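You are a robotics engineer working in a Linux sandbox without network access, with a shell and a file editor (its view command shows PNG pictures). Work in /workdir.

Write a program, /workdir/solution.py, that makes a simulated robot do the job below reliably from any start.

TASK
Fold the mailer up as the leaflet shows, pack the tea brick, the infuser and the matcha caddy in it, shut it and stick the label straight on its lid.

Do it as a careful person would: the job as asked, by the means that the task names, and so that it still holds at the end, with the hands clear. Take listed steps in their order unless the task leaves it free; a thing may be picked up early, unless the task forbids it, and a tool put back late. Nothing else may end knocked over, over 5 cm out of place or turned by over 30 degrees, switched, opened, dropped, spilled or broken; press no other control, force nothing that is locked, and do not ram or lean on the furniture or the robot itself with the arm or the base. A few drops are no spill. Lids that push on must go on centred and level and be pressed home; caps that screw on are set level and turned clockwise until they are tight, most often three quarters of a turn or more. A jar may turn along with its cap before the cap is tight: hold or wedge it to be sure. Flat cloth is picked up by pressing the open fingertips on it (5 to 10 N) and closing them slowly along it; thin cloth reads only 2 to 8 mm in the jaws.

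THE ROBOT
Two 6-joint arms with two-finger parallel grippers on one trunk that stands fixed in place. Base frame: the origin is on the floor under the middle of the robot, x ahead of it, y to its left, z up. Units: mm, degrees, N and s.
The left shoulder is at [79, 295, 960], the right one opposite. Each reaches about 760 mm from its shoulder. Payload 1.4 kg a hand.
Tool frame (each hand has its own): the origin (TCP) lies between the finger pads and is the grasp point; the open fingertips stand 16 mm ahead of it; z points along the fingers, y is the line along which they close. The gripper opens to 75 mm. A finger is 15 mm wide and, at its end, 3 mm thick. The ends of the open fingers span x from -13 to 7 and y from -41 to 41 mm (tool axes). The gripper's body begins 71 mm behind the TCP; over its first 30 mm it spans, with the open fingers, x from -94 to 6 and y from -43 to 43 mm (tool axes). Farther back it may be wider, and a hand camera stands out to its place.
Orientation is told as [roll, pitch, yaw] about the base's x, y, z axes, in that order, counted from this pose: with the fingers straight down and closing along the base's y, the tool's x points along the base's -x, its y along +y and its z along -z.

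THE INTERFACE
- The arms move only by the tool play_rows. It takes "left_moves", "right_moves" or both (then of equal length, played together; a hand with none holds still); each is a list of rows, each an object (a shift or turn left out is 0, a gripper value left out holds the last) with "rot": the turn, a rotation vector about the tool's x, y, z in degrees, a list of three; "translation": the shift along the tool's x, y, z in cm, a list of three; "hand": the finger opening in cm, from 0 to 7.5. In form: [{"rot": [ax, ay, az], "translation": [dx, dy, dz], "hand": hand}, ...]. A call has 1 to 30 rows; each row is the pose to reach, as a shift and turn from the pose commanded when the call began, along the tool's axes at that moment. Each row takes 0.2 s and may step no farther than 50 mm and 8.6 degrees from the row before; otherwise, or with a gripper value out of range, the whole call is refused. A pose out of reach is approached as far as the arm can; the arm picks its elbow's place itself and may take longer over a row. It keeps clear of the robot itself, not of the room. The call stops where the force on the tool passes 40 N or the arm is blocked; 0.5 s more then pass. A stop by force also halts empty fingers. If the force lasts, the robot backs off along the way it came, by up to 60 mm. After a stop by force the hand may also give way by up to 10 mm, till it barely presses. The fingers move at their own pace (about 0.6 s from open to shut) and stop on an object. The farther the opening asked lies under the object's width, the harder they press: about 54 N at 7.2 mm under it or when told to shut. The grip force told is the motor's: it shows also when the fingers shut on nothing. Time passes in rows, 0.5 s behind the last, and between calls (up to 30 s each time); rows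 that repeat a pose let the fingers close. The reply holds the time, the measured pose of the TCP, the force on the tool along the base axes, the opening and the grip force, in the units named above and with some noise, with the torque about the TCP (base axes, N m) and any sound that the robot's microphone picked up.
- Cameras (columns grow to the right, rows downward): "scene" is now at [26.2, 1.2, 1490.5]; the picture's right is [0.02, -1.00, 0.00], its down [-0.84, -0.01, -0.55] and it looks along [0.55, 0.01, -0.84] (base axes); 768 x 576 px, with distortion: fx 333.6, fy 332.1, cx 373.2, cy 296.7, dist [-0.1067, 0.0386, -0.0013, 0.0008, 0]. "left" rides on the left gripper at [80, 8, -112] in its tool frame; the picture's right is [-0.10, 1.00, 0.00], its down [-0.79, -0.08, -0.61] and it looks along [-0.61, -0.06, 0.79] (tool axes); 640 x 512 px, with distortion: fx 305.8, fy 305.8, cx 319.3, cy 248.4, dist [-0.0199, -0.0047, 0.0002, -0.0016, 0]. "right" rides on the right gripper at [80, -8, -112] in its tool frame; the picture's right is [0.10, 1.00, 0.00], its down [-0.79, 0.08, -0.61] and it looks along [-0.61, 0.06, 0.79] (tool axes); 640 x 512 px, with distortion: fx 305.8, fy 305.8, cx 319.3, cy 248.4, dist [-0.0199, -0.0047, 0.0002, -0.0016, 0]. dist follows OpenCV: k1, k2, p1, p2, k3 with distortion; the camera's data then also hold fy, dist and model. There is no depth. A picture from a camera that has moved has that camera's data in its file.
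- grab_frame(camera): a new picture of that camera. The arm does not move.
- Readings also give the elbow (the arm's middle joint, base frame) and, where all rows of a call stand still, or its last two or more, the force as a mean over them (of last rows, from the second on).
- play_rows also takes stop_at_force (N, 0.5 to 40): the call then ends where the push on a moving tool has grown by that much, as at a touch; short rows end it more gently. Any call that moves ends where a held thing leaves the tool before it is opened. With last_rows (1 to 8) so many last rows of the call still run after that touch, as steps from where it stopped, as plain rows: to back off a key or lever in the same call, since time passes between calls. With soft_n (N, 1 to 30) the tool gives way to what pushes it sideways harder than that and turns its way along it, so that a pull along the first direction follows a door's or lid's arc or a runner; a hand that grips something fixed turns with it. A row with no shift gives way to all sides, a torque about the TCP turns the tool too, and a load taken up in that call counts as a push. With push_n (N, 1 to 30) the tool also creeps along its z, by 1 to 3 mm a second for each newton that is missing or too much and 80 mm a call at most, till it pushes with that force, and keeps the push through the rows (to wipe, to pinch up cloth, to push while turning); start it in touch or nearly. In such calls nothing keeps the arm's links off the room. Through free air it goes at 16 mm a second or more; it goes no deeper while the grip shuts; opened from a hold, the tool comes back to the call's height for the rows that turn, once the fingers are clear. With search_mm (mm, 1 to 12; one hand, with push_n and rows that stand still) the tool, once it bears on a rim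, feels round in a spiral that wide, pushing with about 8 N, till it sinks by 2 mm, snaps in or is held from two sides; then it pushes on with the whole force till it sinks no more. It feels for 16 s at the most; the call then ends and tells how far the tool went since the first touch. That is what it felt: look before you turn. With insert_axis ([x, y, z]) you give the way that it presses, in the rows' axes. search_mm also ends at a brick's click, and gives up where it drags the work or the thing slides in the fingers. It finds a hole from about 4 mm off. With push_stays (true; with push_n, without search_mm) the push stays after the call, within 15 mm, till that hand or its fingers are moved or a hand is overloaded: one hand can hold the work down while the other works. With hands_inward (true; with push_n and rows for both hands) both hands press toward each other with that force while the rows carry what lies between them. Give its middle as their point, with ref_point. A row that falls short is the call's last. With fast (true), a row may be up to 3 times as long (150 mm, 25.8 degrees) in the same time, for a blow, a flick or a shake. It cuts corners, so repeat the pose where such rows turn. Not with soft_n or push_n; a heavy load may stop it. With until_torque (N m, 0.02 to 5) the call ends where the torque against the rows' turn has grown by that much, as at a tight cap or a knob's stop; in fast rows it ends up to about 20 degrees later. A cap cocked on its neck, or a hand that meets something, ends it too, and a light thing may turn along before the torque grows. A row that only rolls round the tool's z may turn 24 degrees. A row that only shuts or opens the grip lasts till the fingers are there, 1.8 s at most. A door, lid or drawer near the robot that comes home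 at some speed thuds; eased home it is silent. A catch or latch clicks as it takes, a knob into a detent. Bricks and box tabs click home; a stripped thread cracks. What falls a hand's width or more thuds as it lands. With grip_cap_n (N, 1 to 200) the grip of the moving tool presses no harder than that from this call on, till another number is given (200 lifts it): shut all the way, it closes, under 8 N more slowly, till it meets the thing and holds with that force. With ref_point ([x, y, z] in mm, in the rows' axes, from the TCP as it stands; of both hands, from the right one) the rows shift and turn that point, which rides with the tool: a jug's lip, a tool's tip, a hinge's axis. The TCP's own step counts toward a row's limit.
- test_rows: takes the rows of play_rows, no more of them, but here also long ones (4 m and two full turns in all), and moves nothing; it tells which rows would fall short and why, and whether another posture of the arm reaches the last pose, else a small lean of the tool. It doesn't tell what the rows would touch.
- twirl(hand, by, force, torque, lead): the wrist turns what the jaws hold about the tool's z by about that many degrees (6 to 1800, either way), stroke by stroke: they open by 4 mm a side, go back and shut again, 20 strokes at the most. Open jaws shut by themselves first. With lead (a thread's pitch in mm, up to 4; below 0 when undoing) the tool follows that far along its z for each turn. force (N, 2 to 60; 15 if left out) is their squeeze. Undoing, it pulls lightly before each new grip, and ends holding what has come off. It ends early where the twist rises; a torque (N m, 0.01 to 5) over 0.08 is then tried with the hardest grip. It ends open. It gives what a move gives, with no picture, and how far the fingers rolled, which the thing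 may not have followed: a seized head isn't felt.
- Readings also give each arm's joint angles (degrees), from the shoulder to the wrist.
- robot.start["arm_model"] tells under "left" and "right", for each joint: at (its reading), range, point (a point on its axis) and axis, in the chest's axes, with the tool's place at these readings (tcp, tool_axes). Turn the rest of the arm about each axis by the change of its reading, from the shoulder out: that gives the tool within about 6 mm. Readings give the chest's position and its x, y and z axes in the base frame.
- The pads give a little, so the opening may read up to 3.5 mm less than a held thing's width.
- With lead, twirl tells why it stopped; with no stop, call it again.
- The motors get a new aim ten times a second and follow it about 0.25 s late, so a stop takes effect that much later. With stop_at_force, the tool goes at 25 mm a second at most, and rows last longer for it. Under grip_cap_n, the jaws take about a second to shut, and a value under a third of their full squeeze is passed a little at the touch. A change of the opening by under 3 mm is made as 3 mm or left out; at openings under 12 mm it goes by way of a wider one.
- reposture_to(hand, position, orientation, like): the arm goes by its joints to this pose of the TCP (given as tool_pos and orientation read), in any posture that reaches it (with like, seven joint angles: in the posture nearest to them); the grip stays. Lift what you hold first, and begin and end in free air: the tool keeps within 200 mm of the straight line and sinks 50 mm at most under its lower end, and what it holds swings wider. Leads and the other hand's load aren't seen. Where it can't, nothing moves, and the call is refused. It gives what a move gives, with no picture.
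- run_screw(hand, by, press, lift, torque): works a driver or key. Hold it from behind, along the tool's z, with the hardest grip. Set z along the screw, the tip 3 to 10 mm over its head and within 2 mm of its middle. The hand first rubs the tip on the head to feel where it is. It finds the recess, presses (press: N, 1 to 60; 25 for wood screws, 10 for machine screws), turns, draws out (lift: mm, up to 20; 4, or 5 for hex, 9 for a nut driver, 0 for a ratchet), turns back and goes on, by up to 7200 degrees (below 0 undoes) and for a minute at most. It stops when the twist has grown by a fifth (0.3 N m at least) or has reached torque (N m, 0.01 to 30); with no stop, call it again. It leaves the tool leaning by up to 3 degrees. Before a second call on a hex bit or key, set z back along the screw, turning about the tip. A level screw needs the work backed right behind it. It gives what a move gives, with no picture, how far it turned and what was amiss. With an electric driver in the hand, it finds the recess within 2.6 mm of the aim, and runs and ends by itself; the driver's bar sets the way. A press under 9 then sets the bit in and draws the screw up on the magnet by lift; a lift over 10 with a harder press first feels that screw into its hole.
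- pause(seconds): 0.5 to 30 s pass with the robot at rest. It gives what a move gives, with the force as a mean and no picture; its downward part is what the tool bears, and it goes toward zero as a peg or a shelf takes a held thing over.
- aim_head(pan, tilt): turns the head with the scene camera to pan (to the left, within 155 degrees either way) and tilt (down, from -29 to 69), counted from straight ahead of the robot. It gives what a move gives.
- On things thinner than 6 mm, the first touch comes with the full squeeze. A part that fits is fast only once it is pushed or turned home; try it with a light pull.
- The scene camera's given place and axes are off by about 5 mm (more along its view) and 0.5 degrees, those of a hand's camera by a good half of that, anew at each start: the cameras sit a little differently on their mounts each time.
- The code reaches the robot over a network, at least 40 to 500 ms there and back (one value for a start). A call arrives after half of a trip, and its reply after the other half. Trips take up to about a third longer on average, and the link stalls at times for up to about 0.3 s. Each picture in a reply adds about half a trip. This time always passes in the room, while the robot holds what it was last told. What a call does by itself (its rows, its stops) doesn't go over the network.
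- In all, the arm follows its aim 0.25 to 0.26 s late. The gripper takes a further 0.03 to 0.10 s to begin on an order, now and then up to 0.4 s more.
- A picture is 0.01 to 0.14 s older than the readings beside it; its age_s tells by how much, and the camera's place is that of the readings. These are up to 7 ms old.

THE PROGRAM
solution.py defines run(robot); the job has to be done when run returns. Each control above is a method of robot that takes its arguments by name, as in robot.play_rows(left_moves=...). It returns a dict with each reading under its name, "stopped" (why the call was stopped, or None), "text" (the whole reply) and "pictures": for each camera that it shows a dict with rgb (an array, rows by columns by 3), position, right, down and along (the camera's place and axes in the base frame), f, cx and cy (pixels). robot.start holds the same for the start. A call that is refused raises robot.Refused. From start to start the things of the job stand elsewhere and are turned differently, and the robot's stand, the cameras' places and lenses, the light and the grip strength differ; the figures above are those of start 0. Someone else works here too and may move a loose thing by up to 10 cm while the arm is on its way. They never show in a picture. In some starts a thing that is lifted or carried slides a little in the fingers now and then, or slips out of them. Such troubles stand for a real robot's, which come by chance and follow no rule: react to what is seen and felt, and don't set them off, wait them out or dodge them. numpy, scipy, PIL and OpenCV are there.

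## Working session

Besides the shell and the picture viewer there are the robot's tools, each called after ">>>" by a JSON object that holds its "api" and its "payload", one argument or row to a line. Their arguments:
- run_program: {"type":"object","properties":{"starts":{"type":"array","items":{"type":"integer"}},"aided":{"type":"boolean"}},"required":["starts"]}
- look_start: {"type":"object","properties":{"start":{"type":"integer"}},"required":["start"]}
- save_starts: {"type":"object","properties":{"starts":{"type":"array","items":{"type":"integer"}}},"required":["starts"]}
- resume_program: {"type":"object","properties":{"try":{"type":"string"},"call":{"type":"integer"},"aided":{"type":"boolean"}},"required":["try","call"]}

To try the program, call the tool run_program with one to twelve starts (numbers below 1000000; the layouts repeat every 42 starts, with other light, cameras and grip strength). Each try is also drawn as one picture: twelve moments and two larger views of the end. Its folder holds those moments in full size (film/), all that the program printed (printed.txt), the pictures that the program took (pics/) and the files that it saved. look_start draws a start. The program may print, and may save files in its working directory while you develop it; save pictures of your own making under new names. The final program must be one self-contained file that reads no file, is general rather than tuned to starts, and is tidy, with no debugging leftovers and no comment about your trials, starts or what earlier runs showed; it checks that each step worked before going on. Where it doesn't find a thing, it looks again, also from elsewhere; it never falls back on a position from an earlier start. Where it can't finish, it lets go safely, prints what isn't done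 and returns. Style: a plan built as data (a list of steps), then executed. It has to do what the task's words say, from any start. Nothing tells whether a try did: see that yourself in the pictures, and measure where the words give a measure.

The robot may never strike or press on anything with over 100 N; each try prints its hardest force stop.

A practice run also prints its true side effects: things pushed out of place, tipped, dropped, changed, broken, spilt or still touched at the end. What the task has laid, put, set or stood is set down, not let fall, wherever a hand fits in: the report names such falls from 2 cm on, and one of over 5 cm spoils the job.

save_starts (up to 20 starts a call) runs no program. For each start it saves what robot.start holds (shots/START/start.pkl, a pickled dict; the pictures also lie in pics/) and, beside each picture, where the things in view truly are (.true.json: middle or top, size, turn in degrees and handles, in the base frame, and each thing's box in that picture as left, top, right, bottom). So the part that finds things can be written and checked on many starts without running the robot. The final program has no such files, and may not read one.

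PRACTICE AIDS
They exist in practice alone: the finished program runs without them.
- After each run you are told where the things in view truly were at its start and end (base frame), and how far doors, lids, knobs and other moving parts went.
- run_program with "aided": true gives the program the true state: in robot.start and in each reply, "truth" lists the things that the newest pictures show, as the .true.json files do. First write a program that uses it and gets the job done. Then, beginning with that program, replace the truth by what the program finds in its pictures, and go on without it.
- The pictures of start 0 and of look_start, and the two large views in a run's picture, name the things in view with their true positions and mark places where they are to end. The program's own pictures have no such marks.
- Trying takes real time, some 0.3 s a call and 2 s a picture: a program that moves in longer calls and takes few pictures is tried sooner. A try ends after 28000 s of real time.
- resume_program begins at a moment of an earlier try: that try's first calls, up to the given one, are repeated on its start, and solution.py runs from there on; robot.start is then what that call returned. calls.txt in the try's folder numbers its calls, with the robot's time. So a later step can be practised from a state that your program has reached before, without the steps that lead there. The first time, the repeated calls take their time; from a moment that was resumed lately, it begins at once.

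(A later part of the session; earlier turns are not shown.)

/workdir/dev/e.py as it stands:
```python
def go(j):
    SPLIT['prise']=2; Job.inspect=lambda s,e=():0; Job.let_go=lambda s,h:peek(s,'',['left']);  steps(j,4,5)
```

```bash
cd /workdir && ls -la . src dev && wc -l src/*.py dev/*.py && cat dev/mk.sh dev/l
```

```text
.:
total 100
drwxr-xr-x  9 agent agent  4096 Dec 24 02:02 .
drwxr-xr-x 22 root  root   4096 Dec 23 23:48 ..
drwxr-xr-x  2 agent agent  4096 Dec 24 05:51 __pycache__
drwxr-xr-x  2 agent agent  4096 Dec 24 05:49 dev
drwxr-xr-x  2 agent agent  4096 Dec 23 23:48 pics
drwxr-xr-x 92 agent agent  4096 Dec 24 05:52 runs
drwxr-xr-x 40 agent agent  4096 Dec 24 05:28 shots
-rw-r--r--  1 agent agent 64427 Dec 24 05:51 solution.py
drwxr-xr-x  2 agent agent  4096 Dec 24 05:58 src
drwxr-xr-x  3 agent agent  4096 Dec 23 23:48 start0

dev:
total 6176
drwxr-xr-x 2 agent agent    4096 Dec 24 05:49 .
drwxr-xr-x 9 agent agent    4096 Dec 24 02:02 ..
-rw-r--r-- 1 agent agent     203 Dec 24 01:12 all.py
-rw-r--r-- 1 agent agent    6541 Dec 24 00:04 base.py
-rw-r--r-- 1 agent agent     778 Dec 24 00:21 cal.py
-rw-r--r-- 1 agent agent 6098896 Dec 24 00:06 calfit.pkl
-rw-r--r-- 1 agent agent    1273 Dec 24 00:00 cam.py
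-rw-r--r-- 1 agent agent    2484 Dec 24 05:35 data.py
-rw-r--r-- 1 agent agent    6244 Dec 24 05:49 dbg.py
-rw-r--r-- 1 agent agent    6583 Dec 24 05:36 dbg_old.py
-rw-r--r-- 1 agent agent     119 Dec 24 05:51 e.py
-rw-r--r-- 1 agent agent    2663 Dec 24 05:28 fake.py
-rw-r--r-- 1 agent agent    3492 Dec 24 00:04 fit.py
-rw-r--r-- 1 agent agent    1776 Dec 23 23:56 kin.py
-rwxr-xr-x 1 agent agent     139 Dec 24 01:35 l
-rw-r--r-- 1 agent agent    1533 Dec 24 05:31 label_073.py
-rw-r--r-- 1 agent agent    1202 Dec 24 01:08 lay.py
-rw-r--r-- 1 agent agent    3147 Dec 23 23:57 lib0.py
-rw-r--r-- 1 agent agent     202 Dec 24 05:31 mk.sh
-rw-r--r-- 1 agent agent    5119 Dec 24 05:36 model.py
-rw-r--r-- 1 agent agent     717 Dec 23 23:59 mont.py
-rw-r--r-- 1 agent agent    2065 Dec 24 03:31 opt.py
-rw-r--r-- 1 agent agent     972 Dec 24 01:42 room.py
-rw-r--r-- 1 agent agent     648 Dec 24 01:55 s1.py
-rw-r--r-- 1 agent agent    1674 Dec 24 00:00 t1.py
-rw-r--r-- 1 agent agent     607 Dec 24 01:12 t10.py
-rw-r--r-- 1 agent agent     256 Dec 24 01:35 t11.py
-rw-r--r-- 1 agent agent    1177 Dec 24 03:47 t12.py
-rw-r--r-- 1 agent agent     507 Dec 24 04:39 t13.py
-rw-r--r-- 1 agent agent     566 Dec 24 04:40 t14.py
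-rw-r--r-- 1 agent agent     652 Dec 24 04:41 t15.py
-rw-r--r-- 1 agent agent     740 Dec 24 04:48 t16.py
-rw-r--r-- 1 agent agent    3066 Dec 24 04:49 t17.py
-rw-r--r-- 1 agent agent    1187 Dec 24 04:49 t18.py
-rw-r--r-- 1 agent agent    1710 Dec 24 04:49 t19.py
-rw-r--r-- 1 agent agent     484 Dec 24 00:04 t2.py
-rw-r--r-- 1 agent agent    2408 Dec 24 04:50 t20.py
-rw-r--r-- 1 agent agent     974 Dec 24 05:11 t21.py
-rw-r--r-- 1 agent agent     689 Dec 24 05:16 t22.py
-rw-r--r-- 1 agent agent     781 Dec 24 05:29 t23.py
-rw-r--r-- 1 agent agent    2034 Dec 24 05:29 t24.py
-rw-r--r-- 1 agent agent     661 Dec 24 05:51 t25.py
-rw-r--r-- 1 agent agent    1432 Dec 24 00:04 t3.py
-rw-r--r-- 1 agent agent     486 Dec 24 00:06 t4.py
-rw-r--r-- 1 agent agent    2133 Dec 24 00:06 t5.py
-rw-r--r-- 1 agent agent    3185 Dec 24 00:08 t6.py
-rw-r--r-- 1 agent agent     828 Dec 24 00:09 t7.py
-rw-r--r-- 1 agent agent     416 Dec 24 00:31 t8.py
-rw-r--r-- 1 agent agent    2485 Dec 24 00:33 t9.py
-rw-r--r-- 1 agent agent     534 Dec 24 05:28 v1.py
-rw-r--r-- 1 agent agent    1020 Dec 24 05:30 v2.py
-rw-r--r-- 1 agent agent     828 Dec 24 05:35 v3.py

src:
total 100
drwxr-xr-x 2 agent agent  4096 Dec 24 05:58 .
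drwxr-xr-x 9 agent agent  4096 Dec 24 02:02 ..
-rw-r--r-- 1 agent agent  4268 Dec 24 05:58 aa_geom.py
-rw-r--r-- 1 agent agent  2370 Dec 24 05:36 ab_card.py
-rw-r--r-- 1 agent agent  5558 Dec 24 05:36 b_camera.py
-rw-r--r-- 1 agent agent  4866 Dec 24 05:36 bb_fit.py
-rw-r--r-- 1 agent agent  5590 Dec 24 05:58 bc_things.py
-rw-r--r-- 1 agent agent 10429 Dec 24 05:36 c_rig.py
-rw-r--r-- 1 agent agent  7354 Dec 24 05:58 e_job.py
-rw-r--r-- 1 agent agent  8275 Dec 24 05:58 f_fold.py
-rw-r--r-- 1 agent agent  5494 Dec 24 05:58 g_sides.py
-rw-r--r-- 1 agent agent  6993 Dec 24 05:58 h_pack.py
-rw-r--r-- 1 agent agent  2965 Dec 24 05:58 i_label.py
-rw-r--r-- 1 agent agent  1133 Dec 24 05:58 z_plan.py
   137 src/aa_geom.py
    47 src/ab_card.py
   113 src/b_camera.py
    96 src/bb_fit.py
   122 src/bc_things.py
   224 src/c_rig.py
   142 src/e_job.py
   150 src/f_fold.py
    98 src/g_sides.py
   124 src/h_pack.py
    57 src/i_label.py
    25 src/z_plan.py
     3 dev/all.py
   110 dev/base.py
    13 dev/cal.py
    25 dev/cam.py
    39 dev/data.py
    98 dev/dbg.py
   105 dev/dbg_old.py
     2 dev/e.py
    41 dev/fake.py
    49 dev/fit.py
    36 dev/kin.py
    19 dev/label_073.py
    19 dev/lay.py
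    51 dev/lib0.py
    80 dev/model.py
    15 dev/mont.py
    34 dev/opt.py
    16 dev/room.py
     7 dev/s1.py
    29 dev/t1.py
    10 dev/t10.py
     4 dev/t11.py
    19 dev/t12.py
     9 dev/t13.py
    12 dev/t14.py
    10 dev/t15.py
    11 dev/t16.py
    45 dev/t17.py
    14 dev/t18.py
    27 dev/t19.py
     8 dev/t2.py
    35 dev/t20.py
    19 dev/t21.py
    13 dev/t22.py
    15 dev/t23.py
    29 dev/t24.py
     9 dev/t25.py
    20 dev/t3.py
     9 dev/t4.py
    37 dev/t5.py
    48 dev/t6.py
    15 dev/t7.py
     7 dev/t8.py
    35 dev/t9.py
     8 dev/v1.py
    14 dev/v2.py
    10 dev/v3.py
  2618 total
cd /workdir; (cat src/*.py; if [ -n "$1" ]; then echo "STATE='$(base64 -w0 runs/$1/state_$2.pkl)'"; else echo "STATE=None"; fi; cat dev/dbg.py dev/e.py) > solution.py; python3 -m py_compile solution.py
#!/bin/sh
cd /workdir; n=$(ls runs | tail -1 | cut -d_ -f1); for d in runs/${n}_*; do echo "== $d"; cat $d/log.txt | tail -${1:-200}; done
```

```bash
cd /workdir && cat src/aa_geom.py src/ab_card.py src/b_camera.py
```

```text
import contextlib
import copy
import functools
import itertools
import re

import cv2
import numpy as np
from scipy import ndimage
from scipy.optimize import least_squares
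from scipy.spatial import cKDTree
from scipy.spatial.transform import Rotation

# ---------------------------------------------------------------- geometry

HANDS = ("left", "right")
SIDE = {"left": 1, "right": -1}
OTHER = {"left": "right", "right": "left"}
X, Y, Z = np.eye(3)
FINGERS_DOWN = np.diag([-1.0, 1.0, -1.0])
TIP = 16.0
TABLE = 740.0
CARD = 2.8


def vec(*values):
    return np.array(values, float)


def unit(v):
    v = np.asarray(v, float)
    return v / np.linalg.norm(v, axis=-1, keepdims=True)


def sin(degrees):
    return np.sin(np.radians(degrees))


def cos(degrees):
    return np.cos(np.radians(degrees))


def atan(y, x):
    return np.degrees(np.arctan2(y, x))


def turn(rotvec):
    """The matrix of a rotation vector given in degrees."""
    return cv2.Rodrigues(np.radians(np.asarray(rotvec, float)))[0]


def rotvec(matrix):
    return Rotation.from_matrix(matrix).as_rotvec(degrees=True)


def frame(position=(0, 0, 0), axes=None):
    pose = np.eye(4)
    pose[:3, 3] = position
    if axes is not None:
        pose[:3, :3] = axes
    return pose


def on_table(x, y, yaw):
    return frame((x, y, TABLE), turn(Z * yaw))


def nudge(six):
    """The pose of a shift (mm) and a rotation vector (degrees)."""
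    return frame(six[:3], turn(six[3:6]))


def inverse(pose):
    return frame(-pose[:3, :3].T @ pose[:3, 3], pose[:3, :3].T)


def carry(pose, points):
    return np.asarray(points, float) @ pose[:3, :3].T + pose[:3, 3]


def gap(pose, other):
    """Shift and turn that lead from the other pose to this one."""
    return np.r_[pose[:3, 3] - other[:3, 3], rotvec(pose[:3, :3] @ other[:3, :3].T)]


# ---------------------------------------------------------------- the arms

UPPER_ARM, FOREARM, ELBOW_CRANK, WRIST_LINK = 264.0, 252.24, 13.76, 74.0
WRIST_TO_TIP = vec(44.0, 0.0, 166.3 + TIP)
JOINT_LOW = vec(-140, -88, 22, -88, -88, -118)
JOINT_HIGH = vec(140, 118, 175, 88, 88, 118)


def arm_chain(hand, q):
    """Fingertip pose and the places of shoulder, elbow and wrist joints at the angles q."""
    swing = turn(Z * q[0])
    pitch = q[1] + q[2] - 90 + q[3]
    shoulder = vec(60, 300 * SIDE[hand], 960) + 20 * swing[:, 0]
    elbow = shoulder + UPPER_ARM * swing @ vec(sin(q[1]), 0, cos(q[1]))
    lean = q[1] + q[2] - ELBOW_CRANK
    cuff = elbow + FOREARM * swing @ vec(sin(lean), 0, cos(lean))
    link = swing @ turn(Y * pitch)
    wrist = cuff + WRIST_LINK * link[:, 0]
    axes = link @ turn(Z * q[4]) @ turn(Y * 90) @ turn(Z * q[5])
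    return frame(wrist + axes @ WRIST_TO_TIP, axes), [shoulder, elbow, cuff, wrist, wrist + 60 * link[:, 2]]


def arm_levers(hand, q):
    """How the fingertips move with each joint, in metres per radian."""
    pose, (shoulder, elbow, cuff, wrist, motor) = arm_chain(hand, q)
    across = turn(Z * q[0])[:, 1]
    axes = [Z, across, across, across, unit(motor - wrist), pose[:3, 2]]
    pivots = [vec(60, 300 * SIDE[hand], 0), shoulder, elbow, cuff, wrist, wrist]
    return np.cross(axes, pose[:3, 3] - pivots).T / 1000


def arm_angles(hand, pose):
    """The joint angles that put the fingertips at the pose."""
    axes = pose[:3, :3]
    wrist = pose[:3, 3] - axes @ WRIST_TO_TIP - vec(60, 300 * SIDE[hand], 960)
    swing = atan(wrist[1], wrist[0])
    local = turn(-Z * swing) @ axes
    pitch = atan(-local[2, 2], local[0, 2])
    splay = atan(local[1, 2], np.hypot(local[0, 2], local[2, 2]))
    rest = (turn(Y * pitch) @ turn(Z * splay) @ turn(Y * 90)).T @ local
    out = np.hypot(wrist[0], wrist[1]) - 20 - WRIST_LINK * cos(pitch)
    up = wrist[2] + WRIST_LINK * sin(pitch)
    cosine = (out**2 + up**2 - UPPER_ARM**2 - FOREARM**2) / (2 * UPPER_ARM * FOREARM)
    bend = np.degrees(np.arccos(np.clip(cosine, -1, 1))) - 200 * max(cosine - 1, 0)
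    lift = 90 - atan(up, out) - atan(FOREARM * sin(bend), UPPER_ARM + FOREARM * cos(bend))
    elbow = bend + ELBOW_CRANK
    return vec(swing, lift, elbow, pitch - lift - elbow + 90, splay, atan(rest[1, 0], rest[0, 0]))


def joint_room(hand, pose):
    q = arm_angles(hand, pose)
    return min((q - JOINT_LOW).min(), (JOINT_HIGH - q).min())


# ---------------------------------------------------------------- the mailer
# Its frame: u toward the lid, v to the left, z up from the table, origin under the middle of the base.


def both_sides(half):
    return half + [(u, -v) for u, v in half[::-1] if v]


def panel_table():
    """name: (parent, a point on the crease, the way out from the crease, outline), all on the flat blank."""
    table = {
        "base": (None, (-55.5, 0), (1, 0), both_sides([(-55.5, 93.3), (55.5, 93.3)])),
        "front": ("base", (-55.5, 0), (-1, 0),
                  both_sides([(-99.5, 0), (-101, 5.5), (-105, 9.3), (-110, 11), (-110, 90), (-55.5, 90)])),
        "back": ("base", (55.5, 0), (1, 0), both_sides([(55.5, 90), (110.4, 90)])),
        "lid": ("back", (110.4, 0), (1, 0), both_sides([(110.4, 82.6), (218, 82.6)])),
        "tuck": ("lid", (218, 0), (1, 0),
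                 both_sides([(218, 77), (245, 77), (253.4, 75.3), (260.6, 70.6), (265.3, 63.4), (267, 55)]))}
    for side, s in SIDE.items():
        ear = [(59, 90), (59, 136), (62.5, 140), (92.7, 140), (106.5, 116.5), (108, 90)]
        for name, parent, crease, outline in (
                ("front ear", "front", 90, [(-u, v) for u, v in ear[::-1]]),
                ("back ear", "back", 90, ear),
                ("outer", "base", 93.3, [(-56.7, 93.3), (-56.7, 148.3), (56.7, 148.3), (56.7, 93.3)]),
                ("top", side + " outer", 148.3, [(-53.3, 148.3), (-53, 155.1), (53, 155.1), (53.3, 148.3)]),
                ("inner", side + " top", 155.1, [(-53, 155.1), (-50.5, 207), (50.5, 207), (53, 155.1)]),
                ("wing", "lid", 82.6, [(113.3, 82.6), (115, 91), (120, 99.5), (126, 106.3), (133, 111.7),
                                       (145, 119.5), (158.5, 127), (195, 127), (210, 82.6)])):
            table[f"{side} {name}"] = (parent, (0, s * crease), (0, s), [(u, s * v) for u, v in outline[::s]])
    return table


PANELS = panel_table()


def crease_pose(name, angle):
    _, crease, way, _ = PANELS[name]
    pivot = vec(*crease, CARD / 2)
    axes = turn(vec(way[1], -way[0], 0) * angle)
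    return frame(pivot - axes @ pivot, axes)


def panel_pose(name, folds):
    """Carries points of the flat blank to where the folds (name: degrees) put that panel."""
    return panel_pose(PANELS[name][0], folds) @ crease_pose(name, folds.get(name, 0)) if name else np.eye(4)


# ---------------------------------------------------------------- pictures


class Picture:
    """A picture with its camera; pose holds the camera's right, down and along axes."""

    def __init__(self, data):
        axes = Rotation.from_matrix(np.column_stack([data["right"], data["down"], data["along"]])).as_matrix()
        self.pose = frame(data["position"], axes)
        self.focal = vec(data["f"], data.get("fy", data["f"]))
        self.centre = vec(data["cx"], data["cy"])
        self.dist = np.array(data.get("dist", np.zeros(5)), float)
        self.rgb = np.float32(data["rgb"])

    def outline(self):
        return card_outline(self)

    def placed(self, pose):
        other = copy.copy(self)
        other.pose = pose
        return other

    def project(self, points):
        local = (np.asarray(points, float) - self.pose[:3, 3]) @ self.pose[:3, :3]
        depth = np.maximum(local[..., 2], 1)
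        x, y = local[..., 0] / depth, local[..., 1] / depth
        k1, k2, p1, p2, k3 = self.dist
        r = np.minimum(x * x + y * y, 3)
        a, b = np.clip(x, -2, 2), np.clip(y, -2, 2)
        bent = [x * k + 2 * p1 * a * b + p2 * (r + 2 * a * a), y * k + p1 * (r + 2 * b * b) + 2 * p2 * a * b]
        return np.stack(bent, -1) * self.focal + self.centre

    def rays(self, pixels):
        matrix = np.array([[self.focal[0], 0, self.centre[0]], [0, self.focal[1], self.centre[1]], [0, 0, 1]])
        pixels = np.asarray(pixels, float).reshape(-1, 1, 2)
        flat = cv2.undistortPointsIter(pixels, matrix, self.dist, None, None, (3, 30, 1e-6)).reshape(-1, 2)
        return np.c_[flat, np.ones(len(flat))] @ self.pose[:3, :3].T

    def on_level(self, pixels, height):
        rays = self.rays(pixels)
        return self.pose[:3, 3] + rays * ((height - self.pose[2, 3]) / np.minimum(rays[:, 2], -1e-3))[:, None]

    def shows(self, pixels, border=5):
        return ((pixels > border) & (pixels < vec(*self.rgb.shape[1::-1]) - 1 - border)).all(-1)


def sample(image, pixels):
    return ndimage.map_coordinates(image, [pixels[..., 1], pixels[..., 0]], order=1, mode="nearest")


def table_tint(picture):
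    """The colour in which the camera shows the grey table."""
    pixels = picture.project(np.mgrid[350:640:15, -450:460:15, TABLE:TABLE + 1].reshape(3, -1).T)
    columns, rows = np.int32(pixels[picture.shows(pixels)]).T
    colours = picture.rgb[rows, columns]
    tint = np.median(colours[colours[:, 2].argsort()][int(0.6 * len(rows)):int(0.85 * len(rows))], 0)
    return tint / tint.mean()


def card_colours(rgb):
    """Brightness, warmth and the mask of brown card."""
    red, green, blue = cv2.split(cv2.GaussianBlur(rgb.astype(np.float32), (0, 0), 0.7))
    light = (red + green + blue) / 3
    warm = red - blue
    mask = (warm > 0.17 * (light + 25)) & (light > 22) & (green > blue + 0.3 * warm) & (green < red)
    return light, warm, mask.astype(np.uint8)


def card_outline(picture):
    """Places and outward normals of the edges between card and what is light behind it."""
    light, warm, mask = card_colours(picture.rgb)
    _, labels, stats, _ = cv2.connectedComponentsWithStats(cv2.morphologyEx(mask, cv2.MORPH_OPEN, np.ones((3, 3))))
    mask = (stats[:, cv2.CC_STAT_AREA] > 150)[labels] & (labels > 0)
    contours = cv2.findContours(mask.astype(np.uint8), cv2.RETR_LIST, cv2.CHAIN_APPROX_NONE)[0]
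    pixels = np.vstack([np.zeros((0, 2))] + [contour[:, 0] for contour in contours if len(contour) > 15])
    pixels = pixels[picture.shows(pixels)]
    soft = cv2.GaussianBlur(warm, (0, 0), 1.4)
    normals = unit(1e-6 - np.c_[tuple(sample(cv2.Sobel(soft, cv2.CV_32F, *way), pixels) for way in ((1, 0), (0, 1)))])
    steps = np.arange(-3.5, 3.6, 0.5)
    profile = sample(warm, pixels[:, None] + steps[:, None] * normals[:, None])
    inside, outside = profile[:, :2].mean(1, keepdims=True), profile[:, -2:].mean(1, keepdims=True)
    shift = steps[0] - 0.25 + 0.5 * np.clip((profile - outside) / (inside - outside + 1e-6), 0, 1).sum(1)
    beyond = sample(light, pixels[:, None] + vec(3, 5, 8)[:, None] * normals[:, None]).max(1)
    clean = (outside < 0.5 * inside - 2)[:, 0] & (beyond > 0.8 * np.median(np.append(light[mask], 70)))
    return (pixels + shift[:, None] * normals)[clean], normals[clean]


def along_edges(polygons, step):
    """Points along closed polygons, with the directions of their edges."""
    points, ways = [], []
    for polygon in polygons:
        for a, b in zip(polygon, np.roll(polygon, -1, 0)):
            count = max(1, int(np.linalg.norm(b - a) / step))
            points.append(a + np.outer((np.arange(count) + 0.5) / count, b - a))
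            ways.append(np.tile(unit(b - a), (count, 1)))
    return np.vstack(points), np.vstack(ways)


def fingertip_pixels(pictures):
    """Where the ends of the two open fingers show in a hand camera's pictures."""
    red = np.median([picture.rgb[175:270, :, 0] for picture in pictures], 0).astype(np.float32)
    tips = []
    for left in (205, 360):
        patch = cv2.resize(red[:, left:left + 75], None, fx=4, fy=4, interpolation=cv2.INTER_CUBIC)
        dark = patch < (np.percentile(patch, 5) + np.percentile(patch, 70)) / 2
        _, labels, stats, _ = cv2.connectedComponentsWithStats(dark.astype(np.uint8))
        rows, columns = np.nonzero(labels == 1 + stats[1:, cv2.CC_STAT_AREA].argmax())
        tips.append((left + (columns[:300].mean() - 1.5) / 4, 175 + (rows[:300].mean() - 1.5) / 4))
    return np.array(tips)
```

```bash
cd /workdir && cat src/bb_fit.py src/bc_things.py
```

```text
# ---------------------------------------------------------------- seeing the mailer


def rim_table():
    """Points along both faces' outlines of all panels, their directions, and the panel of each."""
    points, ways, owners = [], [], []
    for index, (_, _, _, outline) in enumerate(PANELS.values()):
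        places, along = along_edges([np.array(outline, float)], 1.5)
        for z in (0, CARD):
            points.append(np.c_[places, np.full(len(places), z)])
            ways.append(np.c_[along, np.zeros(len(places))])
            owners.append(np.full(len(places), index))
    return np.vstack(points), np.vstack(ways), np.concatenate(owners)


RIM_POINTS, RIM_WAYS, RIM_OWNERS = rim_table()


def panel_poses(box, folds):
    poses = {None: box}
    for name, (parent, *_) in PANELS.items():
        poses[name] = poses[parent] @ crease_pose(name, folds.get(name, 0))
    return np.array(list(poses.values())[1:])


def rims(poses, which=slice(None), step=0.0):
    own = poses[RIM_OWNERS[which]]
    return np.einsum("nij,nj->ni", own[:, :3, :3], RIM_POINTS[which] + step * RIM_WAYS[which]) + own[:, :3, 3]


def shadow(picture, poses):
    """The mask of the mailer in the picture."""
    mask = np.zeros(picture.rgb.shape[:2], np.uint8)
    for pose, (_, _, _, outline) in zip(poses, PANELS.values()):
        low, high = (np.int32(8 * np.clip(picture.project(carry(pose, np.c_[outline, np.full(len(outline), z)])), -3e3, 3e3))
                     for z in (0, CARD))
        for face in [low, high, *np.stack([low, high, np.roll(high, 1, 0), np.roll(low, 1, 0)], 1)]:
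            cv2.fillPoly(mask, [face], 1, shift=3)
    return mask


def silhouette(picture, poses):
    """The rim points on the mailer's outline in the picture: their numbers, pixels and outward normals."""
    mask = cv2.morphologyEx(shadow(picture, poses), cv2.MORPH_CLOSE, np.ones((3, 3)))
    pixels = picture.project(rims(poses))
    normals = unit(picture.project(rims(poses, step=0.5)) - pixels + 1e-9)[:, ::-1] * (-1, 1)
    ahead, behind = (sample(np.float32(mask), pixels + s * 1.6 * normals) > 0.5 for s in (1, -1))
    which = np.flatnonzero((ahead != behind) & picture.shows(pixels, -40))
    return which, pixels[which], (normals * np.where(ahead, -1, 1)[:, None])[which]


def fit_mailer(pictures, box, folds, spreads):
    """Fits the mailer's outline. spreads tells how far "box" (x, y, yaw), each fold and each picture's camera may be off.

    Returns what the fit found for each of them, its covariance, and the share of each picture's outline that fits."""
    ends = np.cumsum([np.size(spread) for spread in spreads.values()])
    width = np.hstack(list(spreads.values())).astype(float)

    def state(x):
        parts = dict(zip(spreads, np.split(x * width, ends[:-1])))
        shift = parts.pop("box", np.zeros(3))
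        found = {"box": box @ nudge((shift[0], shift[1], 0, 0, 0, shift[2]))}
        found.update({picture: picture.pose @ nudge(parts.pop(picture, np.zeros(6))) for picture in pictures})
        return {**folds, **found, **{name: folds.get(name, 0) + part[0] for name, part in parts.items()}}

    def misfit(x, pairs):
        now = state(x)
        poses = panel_poses(now["box"], now)
        return np.concatenate([((picture.placed(now[picture]).project(rims(poses, which)) - seen) * normals).sum(1)
                               for picture, (which, seen, normals) in zip(pictures, pairs)])

    x = np.zeros(len(width))
    for scale in (36, 24, 16, 10, 6, 4, 2.5, 1.5, 1, 0.7, 0.7, 0.5):
        now, pairs, counts = state(x), [], []
        for picture in pictures:
            seen, outward = picture.outline
            which, pixels, normals = silhouette(picture.placed(now[picture]), panel_poses(now["box"], now))
            weight = 3 * min(scale, 15) + 2
            far, index = cKDTree(np.c_[pixels, weight * normals]).query(np.c_[seen, weight * outward])
            close = far < 2.5 * scale + 3
            pairs.append((which[index[close]], seen[close], normals[index[close]]))
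            counts.append(max((far < 40).sum(), 30))
        off = misfit(x, pairs)
        slopes = np.column_stack([(misfit(x + 0.01 * way, pairs) - off) / 0.01 for way in np.eye(len(x))])
        step = np.zeros(len(x))
        for _ in range(4):
            weights = 0.05 / (scale**2 + (off + slopes @ step)**2)
            firmness = slopes.T * weights @ slopes + np.eye(len(x))
            step = -np.linalg.solve(firmness, slopes.T @ (weights * off) + x)
        x += step
    scatter = np.linalg.inv(firmness) * np.outer(width, width)
    unsure = {key: scatter[a:b, a:b] for key, a, b in zip(spreads, np.r_[0, ends], ends)}
    fitting = np.split(np.abs(off + slopes @ step) < 1.5, np.cumsum([len(pair[0]) for pair in pairs])[:-1])
    return state(x), unsure, [part.sum() / count for part, count in zip(fitting, counts)]


# ---------------------------------------------------------------- seeing the other things

TRAY_FLOOR, FEEDER_TOP = 746.0, 815.0


def block(length, width, height):
    return np.array([(a * length / 2, b * width / 2, z) for a in (-1, 1) for b in (-1, 1) for z in (0, height)])


def drum(width, height):
    return np.array([(cos(a) * width / 2, sin(a) * width / 2, z) for a in range(0, 360, 15) for z in (0, height)])


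def disc(width):
    return cv2.getStructuringElement(cv2.MORPH_ELLIPSE, (2 * int(width / 2) + 1,) * 2)


def closed(image, width):
    return cv2.morphologyEx(np.float32(image), cv2.MORPH_CLOSE, disc(width))


def filled(mask, width):
    """Joins the parts of a mask that lie near each other, and fills each group's hull."""
    mask = np.uint8(closed(mask, width))
    for contour in cv2.findContours(mask, cv2.RETR_EXTERNAL, cv2.CHAIN_APPROX_SIMPLE)[0]:
        cv2.fillConvexPoly(mask, cv2.convexHull(contour), 1)
    return mask


def votes(mask, rgb):
    """+1 on the thing, -1 on what is light beside it, 0 where something dark may hide it."""
    return np.where(mask, 1, np.where(rgb[..., 0] > 0.45 * np.percentile(rgb[..., 0], 90), -1, 0))


def card_votes(rgb, step):
    return votes(card_colours(rgb)[2], rgb)


def red_votes(rgb, step):
    red, green, blue = cv2.split(rgb)
    return votes(filled((red > 1.2 * green + 8) & (green - blue < 0.2 * (red - blue)), 20 / step), rgb)


def green_votes(rgb, step):
    red, green, blue = cv2.split(rgb)
    return votes(filled((green > 1.08 * red + 2) & (green > 1.15 * blue + 4), 10 / step), rgb)


def steel_votes(rgb, step):
    """Steel is what is grey, yet no part of the wide, evenly lit table or tray."""
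    light = rgb.mean(2)
    black = ndimage.binary_opening(light < 0.3 * np.percentile(light, 90), disc(14 / step))
    grey = ~black & (np.ptp(rgb, axis=2) < 0.2 * light + 5)
    patches, _ = ndimage.label(grey & (light > 0.88 * ndimage.grey_closing(light, int(55 / step))))
    ground = (patches > 0) & (np.bincount(patches.ravel())[patches] * step**2 > 3000)
    others = (red_votes(rgb, step) > 0) | (green_votes(rgb, step) > 0)
    return np.where(black, 0, 2 * closed(grey & ~ground & ~others, 8 / step) - 1)


def paper_votes(rgb, step):
    blue = closed(rgb[..., 2], 9 / step)
    return np.where(blue > 0, np.clip(8 * (blue / np.percentile(blue, 97) - 0.66), -1, 1), 0)


# name: its shape, how it looks, how far it may be turned before it looks the same
THINGS = {"tea brick": (block(76, 46, 19), red_votes, 90), "infuser": (drum(44, 23), steel_votes, 0),
          "matcha caddy": (drum(55, 22), green_votes, 0), "label": (block(86, 58, 0), paper_votes, 90)}
HAUNTS = {name: (420, -320, FEEDER_TOP) if name == "label" else (460, 370, TRAY_FLOOR) for name in THINGS}
FEEDER = block(118, 120, TABLE - FEEDER_TOP) + 40 * X


def chart(picture, middle, half, step):
    """The picture as seen from above, on a level square grid; rows go along x."""
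    ticks = step * np.arange(-half, half + 1)
    pixels = picture.project(middle + np.stack(np.meshgrid(ticks, ticks, [0], indexing="ij"), -1)[:, :, 0])
    return cv2.remap(picture.rgb, np.float32(pixels), None, cv2.INTER_LINEAR)


def seek(picture, parts, looks, pose, reach, twist, step):
    """Slides and turns a thing of convex parts to where it fits best. Returns that pose and a score of up to 1."""
    eye, middle = picture.pose[:3, 3], carry(pose, np.vstack(parts).mean(0))

    def cast(pose):
        rays = [carry(pose, part) - eye for part in parts]
        return [(eye + ray * (middle[2] - eye[2]) / np.minimum(ray[:, 2:], -1) - middle)[:, 1::-1] / step for ray in rays]

    half, spare = int(np.linalg.norm(np.vstack(cast(pose)), axis=1).max() + 20 / step), int(reach / step)
    ground = np.float32(looks(chart(picture, middle, half + spare, step), step))
    trials = []
    for yaw in np.linspace(-twist, twist, 21 if twist else 1):
        turned, inside = pose @ frame(axes=turn(Z * yaw)), np.zeros((2 * half + 1,) * 2, np.float32)
        for corners in cast(turned):
            cv2.fillConvexPoly(inside, cv2.convexHull(np.int32(16 * (corners + half))), 1, shift=4)
        stamp = 2 * inside - cv2.dilate(inside, disc(20 / step))
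        _, score, _, (column, row) = cv2.minMaxLoc(cv2.matchTemplate(ground, stamp / np.abs(stamp).sum(), cv2.TM_CCORR))
        trials.append((frame(step * vec(row - spare, column - spare, 0)) @ turned, score))
    return max(trials, key=lambda trial: trial[1])


def seek_thing(picture, name, pose, reach):
    shape, looks, twist = THINGS[name]
    pose, _ = seek(picture, [shape], looks, pose, reach, twist, 2.5)
    return seek(picture, [shape], looks, pose, 16, twist / 10, 0.8)


def seek_mailer(picture, box, folds):
    parts = [carry(panel_pose(name, folds), np.c_[outline, np.full(len(outline), CARD)])
             for name, (*_, outline) in PANELS.items()]
    box, _ = seek(picture, parts, card_votes, box, 220, 60, 5)
    return seek(picture, parts, card_votes, box, 30, 10, 2.5)


def table_depth(picture):
    """From where to where along x the table is free: its front edge, and the leaflet's foot under its brown drawings."""
    rgb, ticks = chart(picture, vec(550, 0, TABLE), 100, 4), np.arange(150, 951, 4)
    blue = np.percentile(rgb[..., 2], 70, axis=1)
    labels, _ = ndimage.label(closed(card_colours(rgb)[2], 5))
    drawings = (labels > 0) & (labels != 1 + np.bincount(labels.ravel())[1:].argmax())
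    behind = ticks[(drawings.sum(1) > 8) & (ticks > 550)]
    return ticks[np.argmax(blue > 0.75 * np.median(blue))], min(behind, default=950) - 35
```

```bash
cd /workdir && cat src/c_rig.py src/e_job.py
```

```text
# ---------------------------------------------------------------- moving the hands


class Trouble(Exception):
    """A step did not work."""


def require(condition, complaint):
    if not condition:
        raise Trouble(complaint)


JOINT_STIFFNESS = vec(80, 80, 80, 10, 10, 10)
JOINT_LAG = vec(0.25, 0.85, 0.55, 0.45, 0.45, 0.35)
FINGER_ENDS = np.array([(5, 39.7, 0), (5, -39.7, 0)])
JOINT_PLAY = vec(0.11, 0.02, 0, 0, 0, 0.05)
# An arm's errors: joint offsets, sag of joints 2 to 5, pose of the arm's foot, pose of the camera.
ERROR_MEAN = np.r_[0, 0.2, 0.6, 0.5, 0, 0, 0.05, 0.03, 0.33, 0.85, 5, 0, -2.5, 0.15, -1.25, 0, 0, 0, 0, -0.25, 0, 0]
ERROR_SPREAD = np.r_[0.7, 0.8, 0.8, 3, 2, 2, 0.015, 0.03, 0.1, 0.15, 14, 10, 3, 0.25, 0.35, 0.05, [2.5] * 3, [0.3] * 3]


class Hand:
    """One arm: what was commanded, what is read, and where its fingertips truly are."""

    def __init__(self, name, reply):
        self.name = name
        self.error = ERROR_MEAN.copy()
        self.mount = None
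        self.take(reply)
        self.grip = min(self.opening, 75)
        self.start_from_reading()

    def take(self, reply):
        axes = Rotation.from_euler("xyz", reply[self.name + "_orientation"], degrees=True).as_matrix() @ FINGERS_DOWN
        self.reading = frame(vec(*reply[self.name + "_tool_pos"]) + TIP * axes[:, 2], axes)
        self.angles = arm_angles(self.name, self.reading)
        self.opening = reply[self.name + "_opening"]
        self.force = vec(*reply[self.name + "_ft_force"])

    def start_from_reading(self):
        self.command, self.aim = self.reading, self.angles
        self.way, self.push = np.zeros(6), np.zeros(3)

    @staticmethod
    def joint_error(q, error):
        pitch = q[1] + q[2] + q[3] - 90
        wrist = cos(pitch) * (1.1 + 0.53 * cos(q[4]))
        elbow = wrist + 5.43 * sin(q[1] + q[2] - ELBOW_CRANK)
        weights = vec(elbow + 8.4 * sin(q[1]), elbow, wrist, -0.53 * sin(q[4]) * sin(pitch))
        return error[:6] + np.r_[0, error[6:10] * weights, 0]

    def foot_error(self, error):
        foot = frame(vec(60, 300 * SIDE[self.name], 920))
        return foot @ nudge(error[10:16]) @ inverse(foot)

    def true_pose(self, q, error=None):
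        error = self.error if error is None else error
        return self.foot_error(error) @ arm_chain(self.name, q + self.joint_error(q, error))[0]

    def angles_for(self, pose):
        wanted = arm_angles(self.name, inverse(self.foot_error(self.error)) @ pose)
        q = wanted
        for _ in range(2):
            q = wanted - self.joint_error(q, self.error)
        return q

    @property
    def settled(self):
        return self.angles - JOINT_PLAY * self.way

    @property
    def pose(self):
        return self.true_pose(self.settled)

    @property
    def goal(self):
        return self.true_pose(self.aim)

    def camera_at(self, q):
        return self.true_pose(q) @ self.mount @ nudge(self.error[16:])

    def follow(self, rows):
        """For each row: the joint angles, the way each joint last turned, the pose to command, grip and push."""
        aim, way, command = self.aim, self.way, self.command
        for at in rows:
            q = self.angles_for(at.pose)
            if (q < JOINT_LOW - 3).any() or (q > JOINT_HIGH + 3).any():
                raise Trouble(f"the {self.name} hand cannot reach {at.pose[:3, 3].round()}")
            aim, way = q, np.clip(way + (q - aim) / 0.15, -1, 1)
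            strain = np.degrees(arm_levers(self.name, q).T @ at.push / JOINT_STIFFNESS)
            strain /= max(1, np.abs(strain).max() / 13.5)
            led = arm_chain(self.name, np.clip(q + JOINT_LAG * way + strain, JOINT_LOW, JOINT_HIGH - 1))[0]
            size = (np.linalg.norm(gap(led, command).reshape(2, 3), axis=1) / (47, 8.5)).max()
            command = led if size <= 1 else between(command, led, 1 / size)
            yield aim, way, command, at.grip, at.push

    def calibrate(self, sightings, picture, tips):
        """Fits the arm's errors to sightings (joint angles, camera pose, its covariance); returns the misfit of each."""
        floor = np.diag(np.repeat([0.4, 0.08], 3)**2)
        weights = [np.linalg.cholesky(np.linalg.inv(2 * scatter + floor)).T for _, _, scatter in sightings]

        def misfit(x):
            error = ERROR_MEAN + x * ERROR_SPREAD
            mount = self.mount @ nudge(error[16:])
            poses = [weight @ gap(inverse(camera) @ self.true_pose(q, error) @ mount, np.eye(4))
                     for weight, (q, camera, _) in zip(weights, sightings)]
            ends = picture.placed(mount).project(FINGER_ENDS)
            return np.r_[np.ravel(poses), np.ravel(ends[ends[:, 0].argsort()] - tips) / 0.6, x]

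        first = least_squares(misfit, np.zeros(len(ERROR_MEAN)))
        result = least_squares(misfit, first.x, loss="soft_l1", f_scale=2)
        self.error = ERROR_MEAN + result.x * ERROR_SPREAD
        return np.linalg.norm(result.fun[:6 * len(sightings)].reshape(-1, 6), axis=1)


def between(start, end, share):
    step = gap(end, start) * share
    return frame(start[:3, 3] + step[:3], turn(step[3:]) @ start[:3, :3])


class At:
    """A waypoint: fingertip pose, finger opening and the force to exert. What is left out stays as it was."""

    def __init__(self, pose=None, grip=None, push=None, speed=None, rows=1):
        self.pose, self.grip, self.speed, self.rows = pose, grip, speed, rows
        self.push = None if push is None else np.zeros(3) + push

    def after(self, last):
        fields = zip((self.pose, self.grip, self.push), (last.pose, last.grip, last.push))
        return At(*(old if new is None else new for new, old in fields), self.speed, self.rows)

    def rows_from(self, last, speed):
        shift, twist = np.linalg.norm(gap(self.pose, last.pose).reshape(2, 3), axis=1)
        change = np.linalg.norm(self.push - last.push)
        return int(np.ceil(max(shift / (0.2 * (self.speed or speed)), twist / 7, change / 4, self.rows)))

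    def toward(self, end, share):
        return At(between(self.pose, end.pose, share), end.grip, self.push + share * (end.push - self.push))


class Rig:
    """Moves the fingertips along true poses, leading each joint by what its friction holds back."""

    def __init__(self, robot):
        self.robot = robot
        self.reply = robot.start if "left_tool_pos" in robot.start else robot.pause(seconds=0.5)
        self.hands = {name: Hand(name, self.reply) for name in HANDS}
        self.heard = ""
        self.tints = {}
        self.head_error = np.eye(4)

    def take(self, reply):
        self.reply = reply
        self.heard += reply["text"]
        for hand in self.hands.values():
            hand.take(reply)
        return reply

    def move(self, paths, speed=150, **options):
        """Paths list waypoints for each hand; the hands go through them in step."""
        rows = {name: [] for name in paths}
        now = {name: At(self.hands[name].goal, self.hands[name].grip, self.hands[name].push) for name in paths}
        for index in range(max(map(len, paths.values()))):
            then = {name: (path[index] if index < len(path) else At()).after(now[name]) for name, path in paths.items()}
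            count = max(then[name].rows_from(now[name], speed) for name in paths)
            for name in paths:
                rows[name] += [now[name].toward(then[name], (k + 1) / count) for k in range(count)]
            now = then
        done, shortfalls = 0, 0
        while done < len(rows[name]):
            played, short = self.play({name: some[done:done + 30] for name, some in rows.items()}, options)
            done, shortfalls = done + played, shortfalls + short
            if shortfalls > 2:
                raise Trouble("a pose is out of reach")

    def play(self, rows, options):
        """Returns how many rows were played, and whether the last of them fell short."""
        states = {name: list(self.hands[name].follow(some)) for name, some in rows.items()}
        moves = {}
        for name, some in states.items():
            origin = inverse(self.hands[name].command @ frame(-TIP * Z))
            steps = [(origin @ command @ frame(-TIP * Z), grip) for _, _, command, grip, _ in some]
            moves[name + "_moves"] = [{"translation": (step[:3, 3] / 10).tolist(), "rot": rotvec(step[:3, :3]).tolist(),
                                       "hand": float(min(grip, 75)) / 10} for step, grip in steps]
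        reply = self.take(self.robot.play_rows(**moves, **options))
        short = {name: int(row) for name, row in re.findall(r"(left|right) hand out of reach.*?rows? (\d+)", reply["text"])}
        played = min(short.values(), default=len(some))
        for name, some in states.items():
            hand = self.hands[name]
            hand.aim, hand.way, hand.command, hand.grip, hand.push = some[played - 1]
            if reply["stopped"] or name in short:
                hand.start_from_reading()
                with contextlib.suppress(self.robot.Refused):
                    self.swing(name, hand.goal)
        if reply["stopped"]:
            raise Trouble(reply["stopped"])
        return played, bool(short)

    def swing(self, name, pose):
        """Goes through free air by the joints. That also tells the commanded pose anew."""
        hand = self.hands[name]
        q = hand.angles_for(pose)
        way = np.clip(hand.way + (q - hand.aim) / 0.15, -1, 1)
        command = arm_chain(name, q + JOINT_LAG * way)[0]
        euler = Rotation.from_matrix(command[:3, :3] @ FINGERS_DOWN).as_euler("xyz", degrees=True)
        self.take(self.robot.reposture_to(hand=name, position=carry(command, -TIP * Z).tolist(), orientation=euler.tolist(),
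                                          like=np.insert(q, 2, 0).tolist()))
        hand.aim, hand.way, hand.command, hand.push = q, way, command, np.zeros(3)

    def look(self, camera):
        picture = Picture(self.robot.grab_frame(camera=camera)["pictures"][camera])
        if camera in HANDS:
            hand = self.hands[camera]
            if hand.mount is None:
                hand.mount = inverse(hand.reading) @ picture.pose
            picture.pose = hand.camera_at(hand.settled)
        else:
            picture.pose = picture.pose @ self.head_error
        if camera not in self.tints:
            self.tints[camera] = table_tint(picture)
        picture.rgb /= self.tints[camera]
        return picture


# ---------------------------------------------------------------- what the robot knows, and its basic moves

MIRRORS = {"left": np.eye(4), "right": np.diag([1.0, -1.0, 1.0, 1.0])}


def lean(back, out, spin):
    """Axes of the left hand: it leans toward the lid and to the left; spin turns its camera from the front to the left."""
    return turn((-out, back, 0)) @ turn(-Z * spin) @ FINGERS_DOWN


def to(point, axes, finger=0, **more):
    """A waypoint in the mailer's frame; the tip of a finger that far along the closing line goes to the point."""
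    return At(frame(point, axes) @ frame((-2, -finger, 0)), **more)


WATCH = to((-10, 200, 125), lean(-8, 35, 70), grip=75)


class Job:
    """Paths are written for the left hand in the mailer's frame; the right hand takes their mirror image."""

    def __init__(self, rig):
        self.rig = rig
        self.hands = rig.hands
        self.box = on_table(400, 0, 0)
        self.folds = {}
        self.locked = set()
        self.places = {}
        self.room = {}
        self.taken = {}

    def placed(self, hand, at, base=None):
        base = (self.box if base is None else base) @ MIRRORS[hand]
        at = copy.copy(at)
        if at.pose is not None:
            at.pose = base @ at.pose @ MIRRORS[hand]
        if at.push is not None:
            at.push = base[:3, :3] @ at.push
        return at

    def move(self, hand, path, other=None, base=None, **options):
        paths = {hand: path, OTHER[hand]: other} if other else {hand: path}
        self.rig.move({name: [self.placed(name, at, base) for at in some] for name, some in paths.items()}, **options)

    def local(self, hand, pose):
        return MIRRORS[hand] @ inverse(self.box) @ pose @ MIRRORS[hand]

    def shifted(self, hand, shift, **more):
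        return At(frame(shift) @ self.local(hand, self.hands[hand].goal), **more)

    def braced(self, hand, path, **options):
        """The other hand, which holds the mailer down, takes up the level part of the push."""
        down = self.hands[OTHER[hand]].push * Z
        self.move(hand, path, [At() if at.push is None else At(push=down + at.push * (-0.7, 0.7, 0)) for at in path], **options)

    def steer(self, hand, path):
        """Pushes along a path, learning from each lag what force the card takes."""
        arm, extra, last = self.hands[hand], np.zeros(3), path[0].push
        for at in path:
            extra, last = Rotation.align_vectors([at.push], [last])[0].apply(extra), at.push
            for _ in range(3):
                self.braced(hand, [At(at.pose, at.grip, at.push + extra)], speed=50)
                lag, levers = gap(arm.goal, arm.pose)[:3], arm_levers(hand, arm.angles)
                more = 0.7 * np.linalg.solve(1000 * levers / JOINT_STIFFNESS @ levers.T + np.eye(3), lag)
                extra += more @ (self.box @ MIRRORS[hand])[:3, :3] / max(1, np.linalg.norm(more) / 2.5)
                if np.linalg.norm(lag) < 6:
                    break

    def bear(self, hand, way, travel):
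        """Pushes harder and harder till the fingers have gone that far, then lets the crease settle."""
        arm, way = self.hands[hand], self.placed(hand, At(push=way)).push
        start = arm.pose
        for _ in range(12):
            self.rig.move({hand: [At(push=arm.push + 2 * way)]})
            if gap(arm.pose, start)[:3] @ way > travel or np.linalg.norm(arm.force) > 31:
                break
        self.rig.move({hand: [At(push=arm.push - 4 * way), At(rows=22)]})

    def hold(self, hand, point, axes, force):
        self.move(hand, [to((point[0] - 45, max(point[1], 170), 110), axes, grip=0, speed=220),
                         to((point[0] - 12, point[1] + 15, 70), axes), to((*point, 12), axes),
                         to((*point, CARD), axes, speed=25), At(push=-force * Z)])

    def let_go(self, hand):
        self.move(hand, [At(push=0, rows=4), self.shifted(hand, (-12, 15, 70)), self.shifted(hand, (-45, 100, 110))])

    def stand_back(self):
        self.rig.move({hand: [At(frame((270, s * 480, 940), FINGERS_DOWN), 75)] for hand, s in SIDE.items()}, speed=220)

    def between_things(self, y, left, right):
        """The y nearest to the wished one that leaves so much room to the goods and to the feeder."""
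        low, high = self.room["right"] + right, self.room["left"] - left
        return np.clip(y, low, high) if low < high else (2 * low + high) / 3

    def sight(self, expected=(), cameras=("scene", *HANDS)):
        """Measures where the mailer lies and how far its creases are folded, starting from the expected angles."""
        self.folds.update(expected)
        pictures = [self.rig.look(camera) for camera in cameras]
        spreads = {"box": (15, 15, 6), **{name: 12 for name in self.folds if name not in self.locked}}
        spreads.update({picture: (1, 1, 1, 0.25, 0.25, 0.25) for picture in pictures})
        found, _, shares = fit_mailer(pictures, self.box, self.folds, spreads)
        require(np.mean(shares) > 0.5, "the mailer does not look as it should")
        self.box, self.folds = found["box"], {name: found[name] for name in self.folds}

    def inspect(self, expected=()):
        """Looks at the mailer from both sides; if it is not where it was, looks for it."""
        watch = [WATCH, At()]
        for again in (True, False):
            self.move("left", watch, watch, on_table(410, np.clip(self.box[1, 3], -120, 160), 0), speed=220)
            with contextlib.suppress(Trouble if again else ()):
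                return self.sight(expected)
            self.stand_back()
            self.box, _ = seek_mailer(self.rig.look("scene"), on_table(400, 0, 0), self.folds)

    def find(self, hand, name):
        """Looks at a thing from close by; if it is not there, looks over the whole table first."""
        for _ in range(3):
            place = self.places[name]
            heading = atan(place[1, 3] - 300 * SIDE[hand], place[0, 3] - 60)
            view = frame(place[:3, 3] + 100 * Z, turn(Z * heading) @ lean(-25, 0, 0))
            self.rig.move({hand: [At(view, 75), At()]}, speed=220)
            self.places[name], score = seek_thing(self.rig.look(hand), name, frame(place[:3, 3]), 50)
            if score > 0.5 and np.linalg.norm(gap(self.places[name], place)[:3]) < 25:
                return self.places[name]
            self.stand_back()
            self.places[name], score = seek_thing(self.rig.look("scene"), name, frame(HAUNTS[name]), 330)
            require(score > 0.3, f"the {name} is not in sight")
        raise Trouble(f"the {name} cannot be made out from close by")

    def withdraw(self):
        """After trouble: stops pushing, puts back what is still held, and draws both hands up and away."""
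        self.rig.move({hand: [At(push=0)] for hand in HANDS})
        for hand, arm in self.hands.items():
            origin = self.taken.pop(hand, None)
            if origin is not None and arm.opening > arm.grip + 0.1:
                self.rig.move({hand: [At(frame(90 * Z) @ arm.goal), At(frame(90 * Z) @ origin), At(origin, speed=60)]})
            self.rig.move({hand: [At(grip=arm.opening + 14)]}, grip_cap_n=200)
        for hand, arm in self.hands.items():
            self.rig.move({hand: [At(frame((-10, 30 * SIDE[hand], max(TABLE + 130 - arm.goal[2, 3], 40))) @ arm.goal)]}, speed=80)
        self.stand_back()
```

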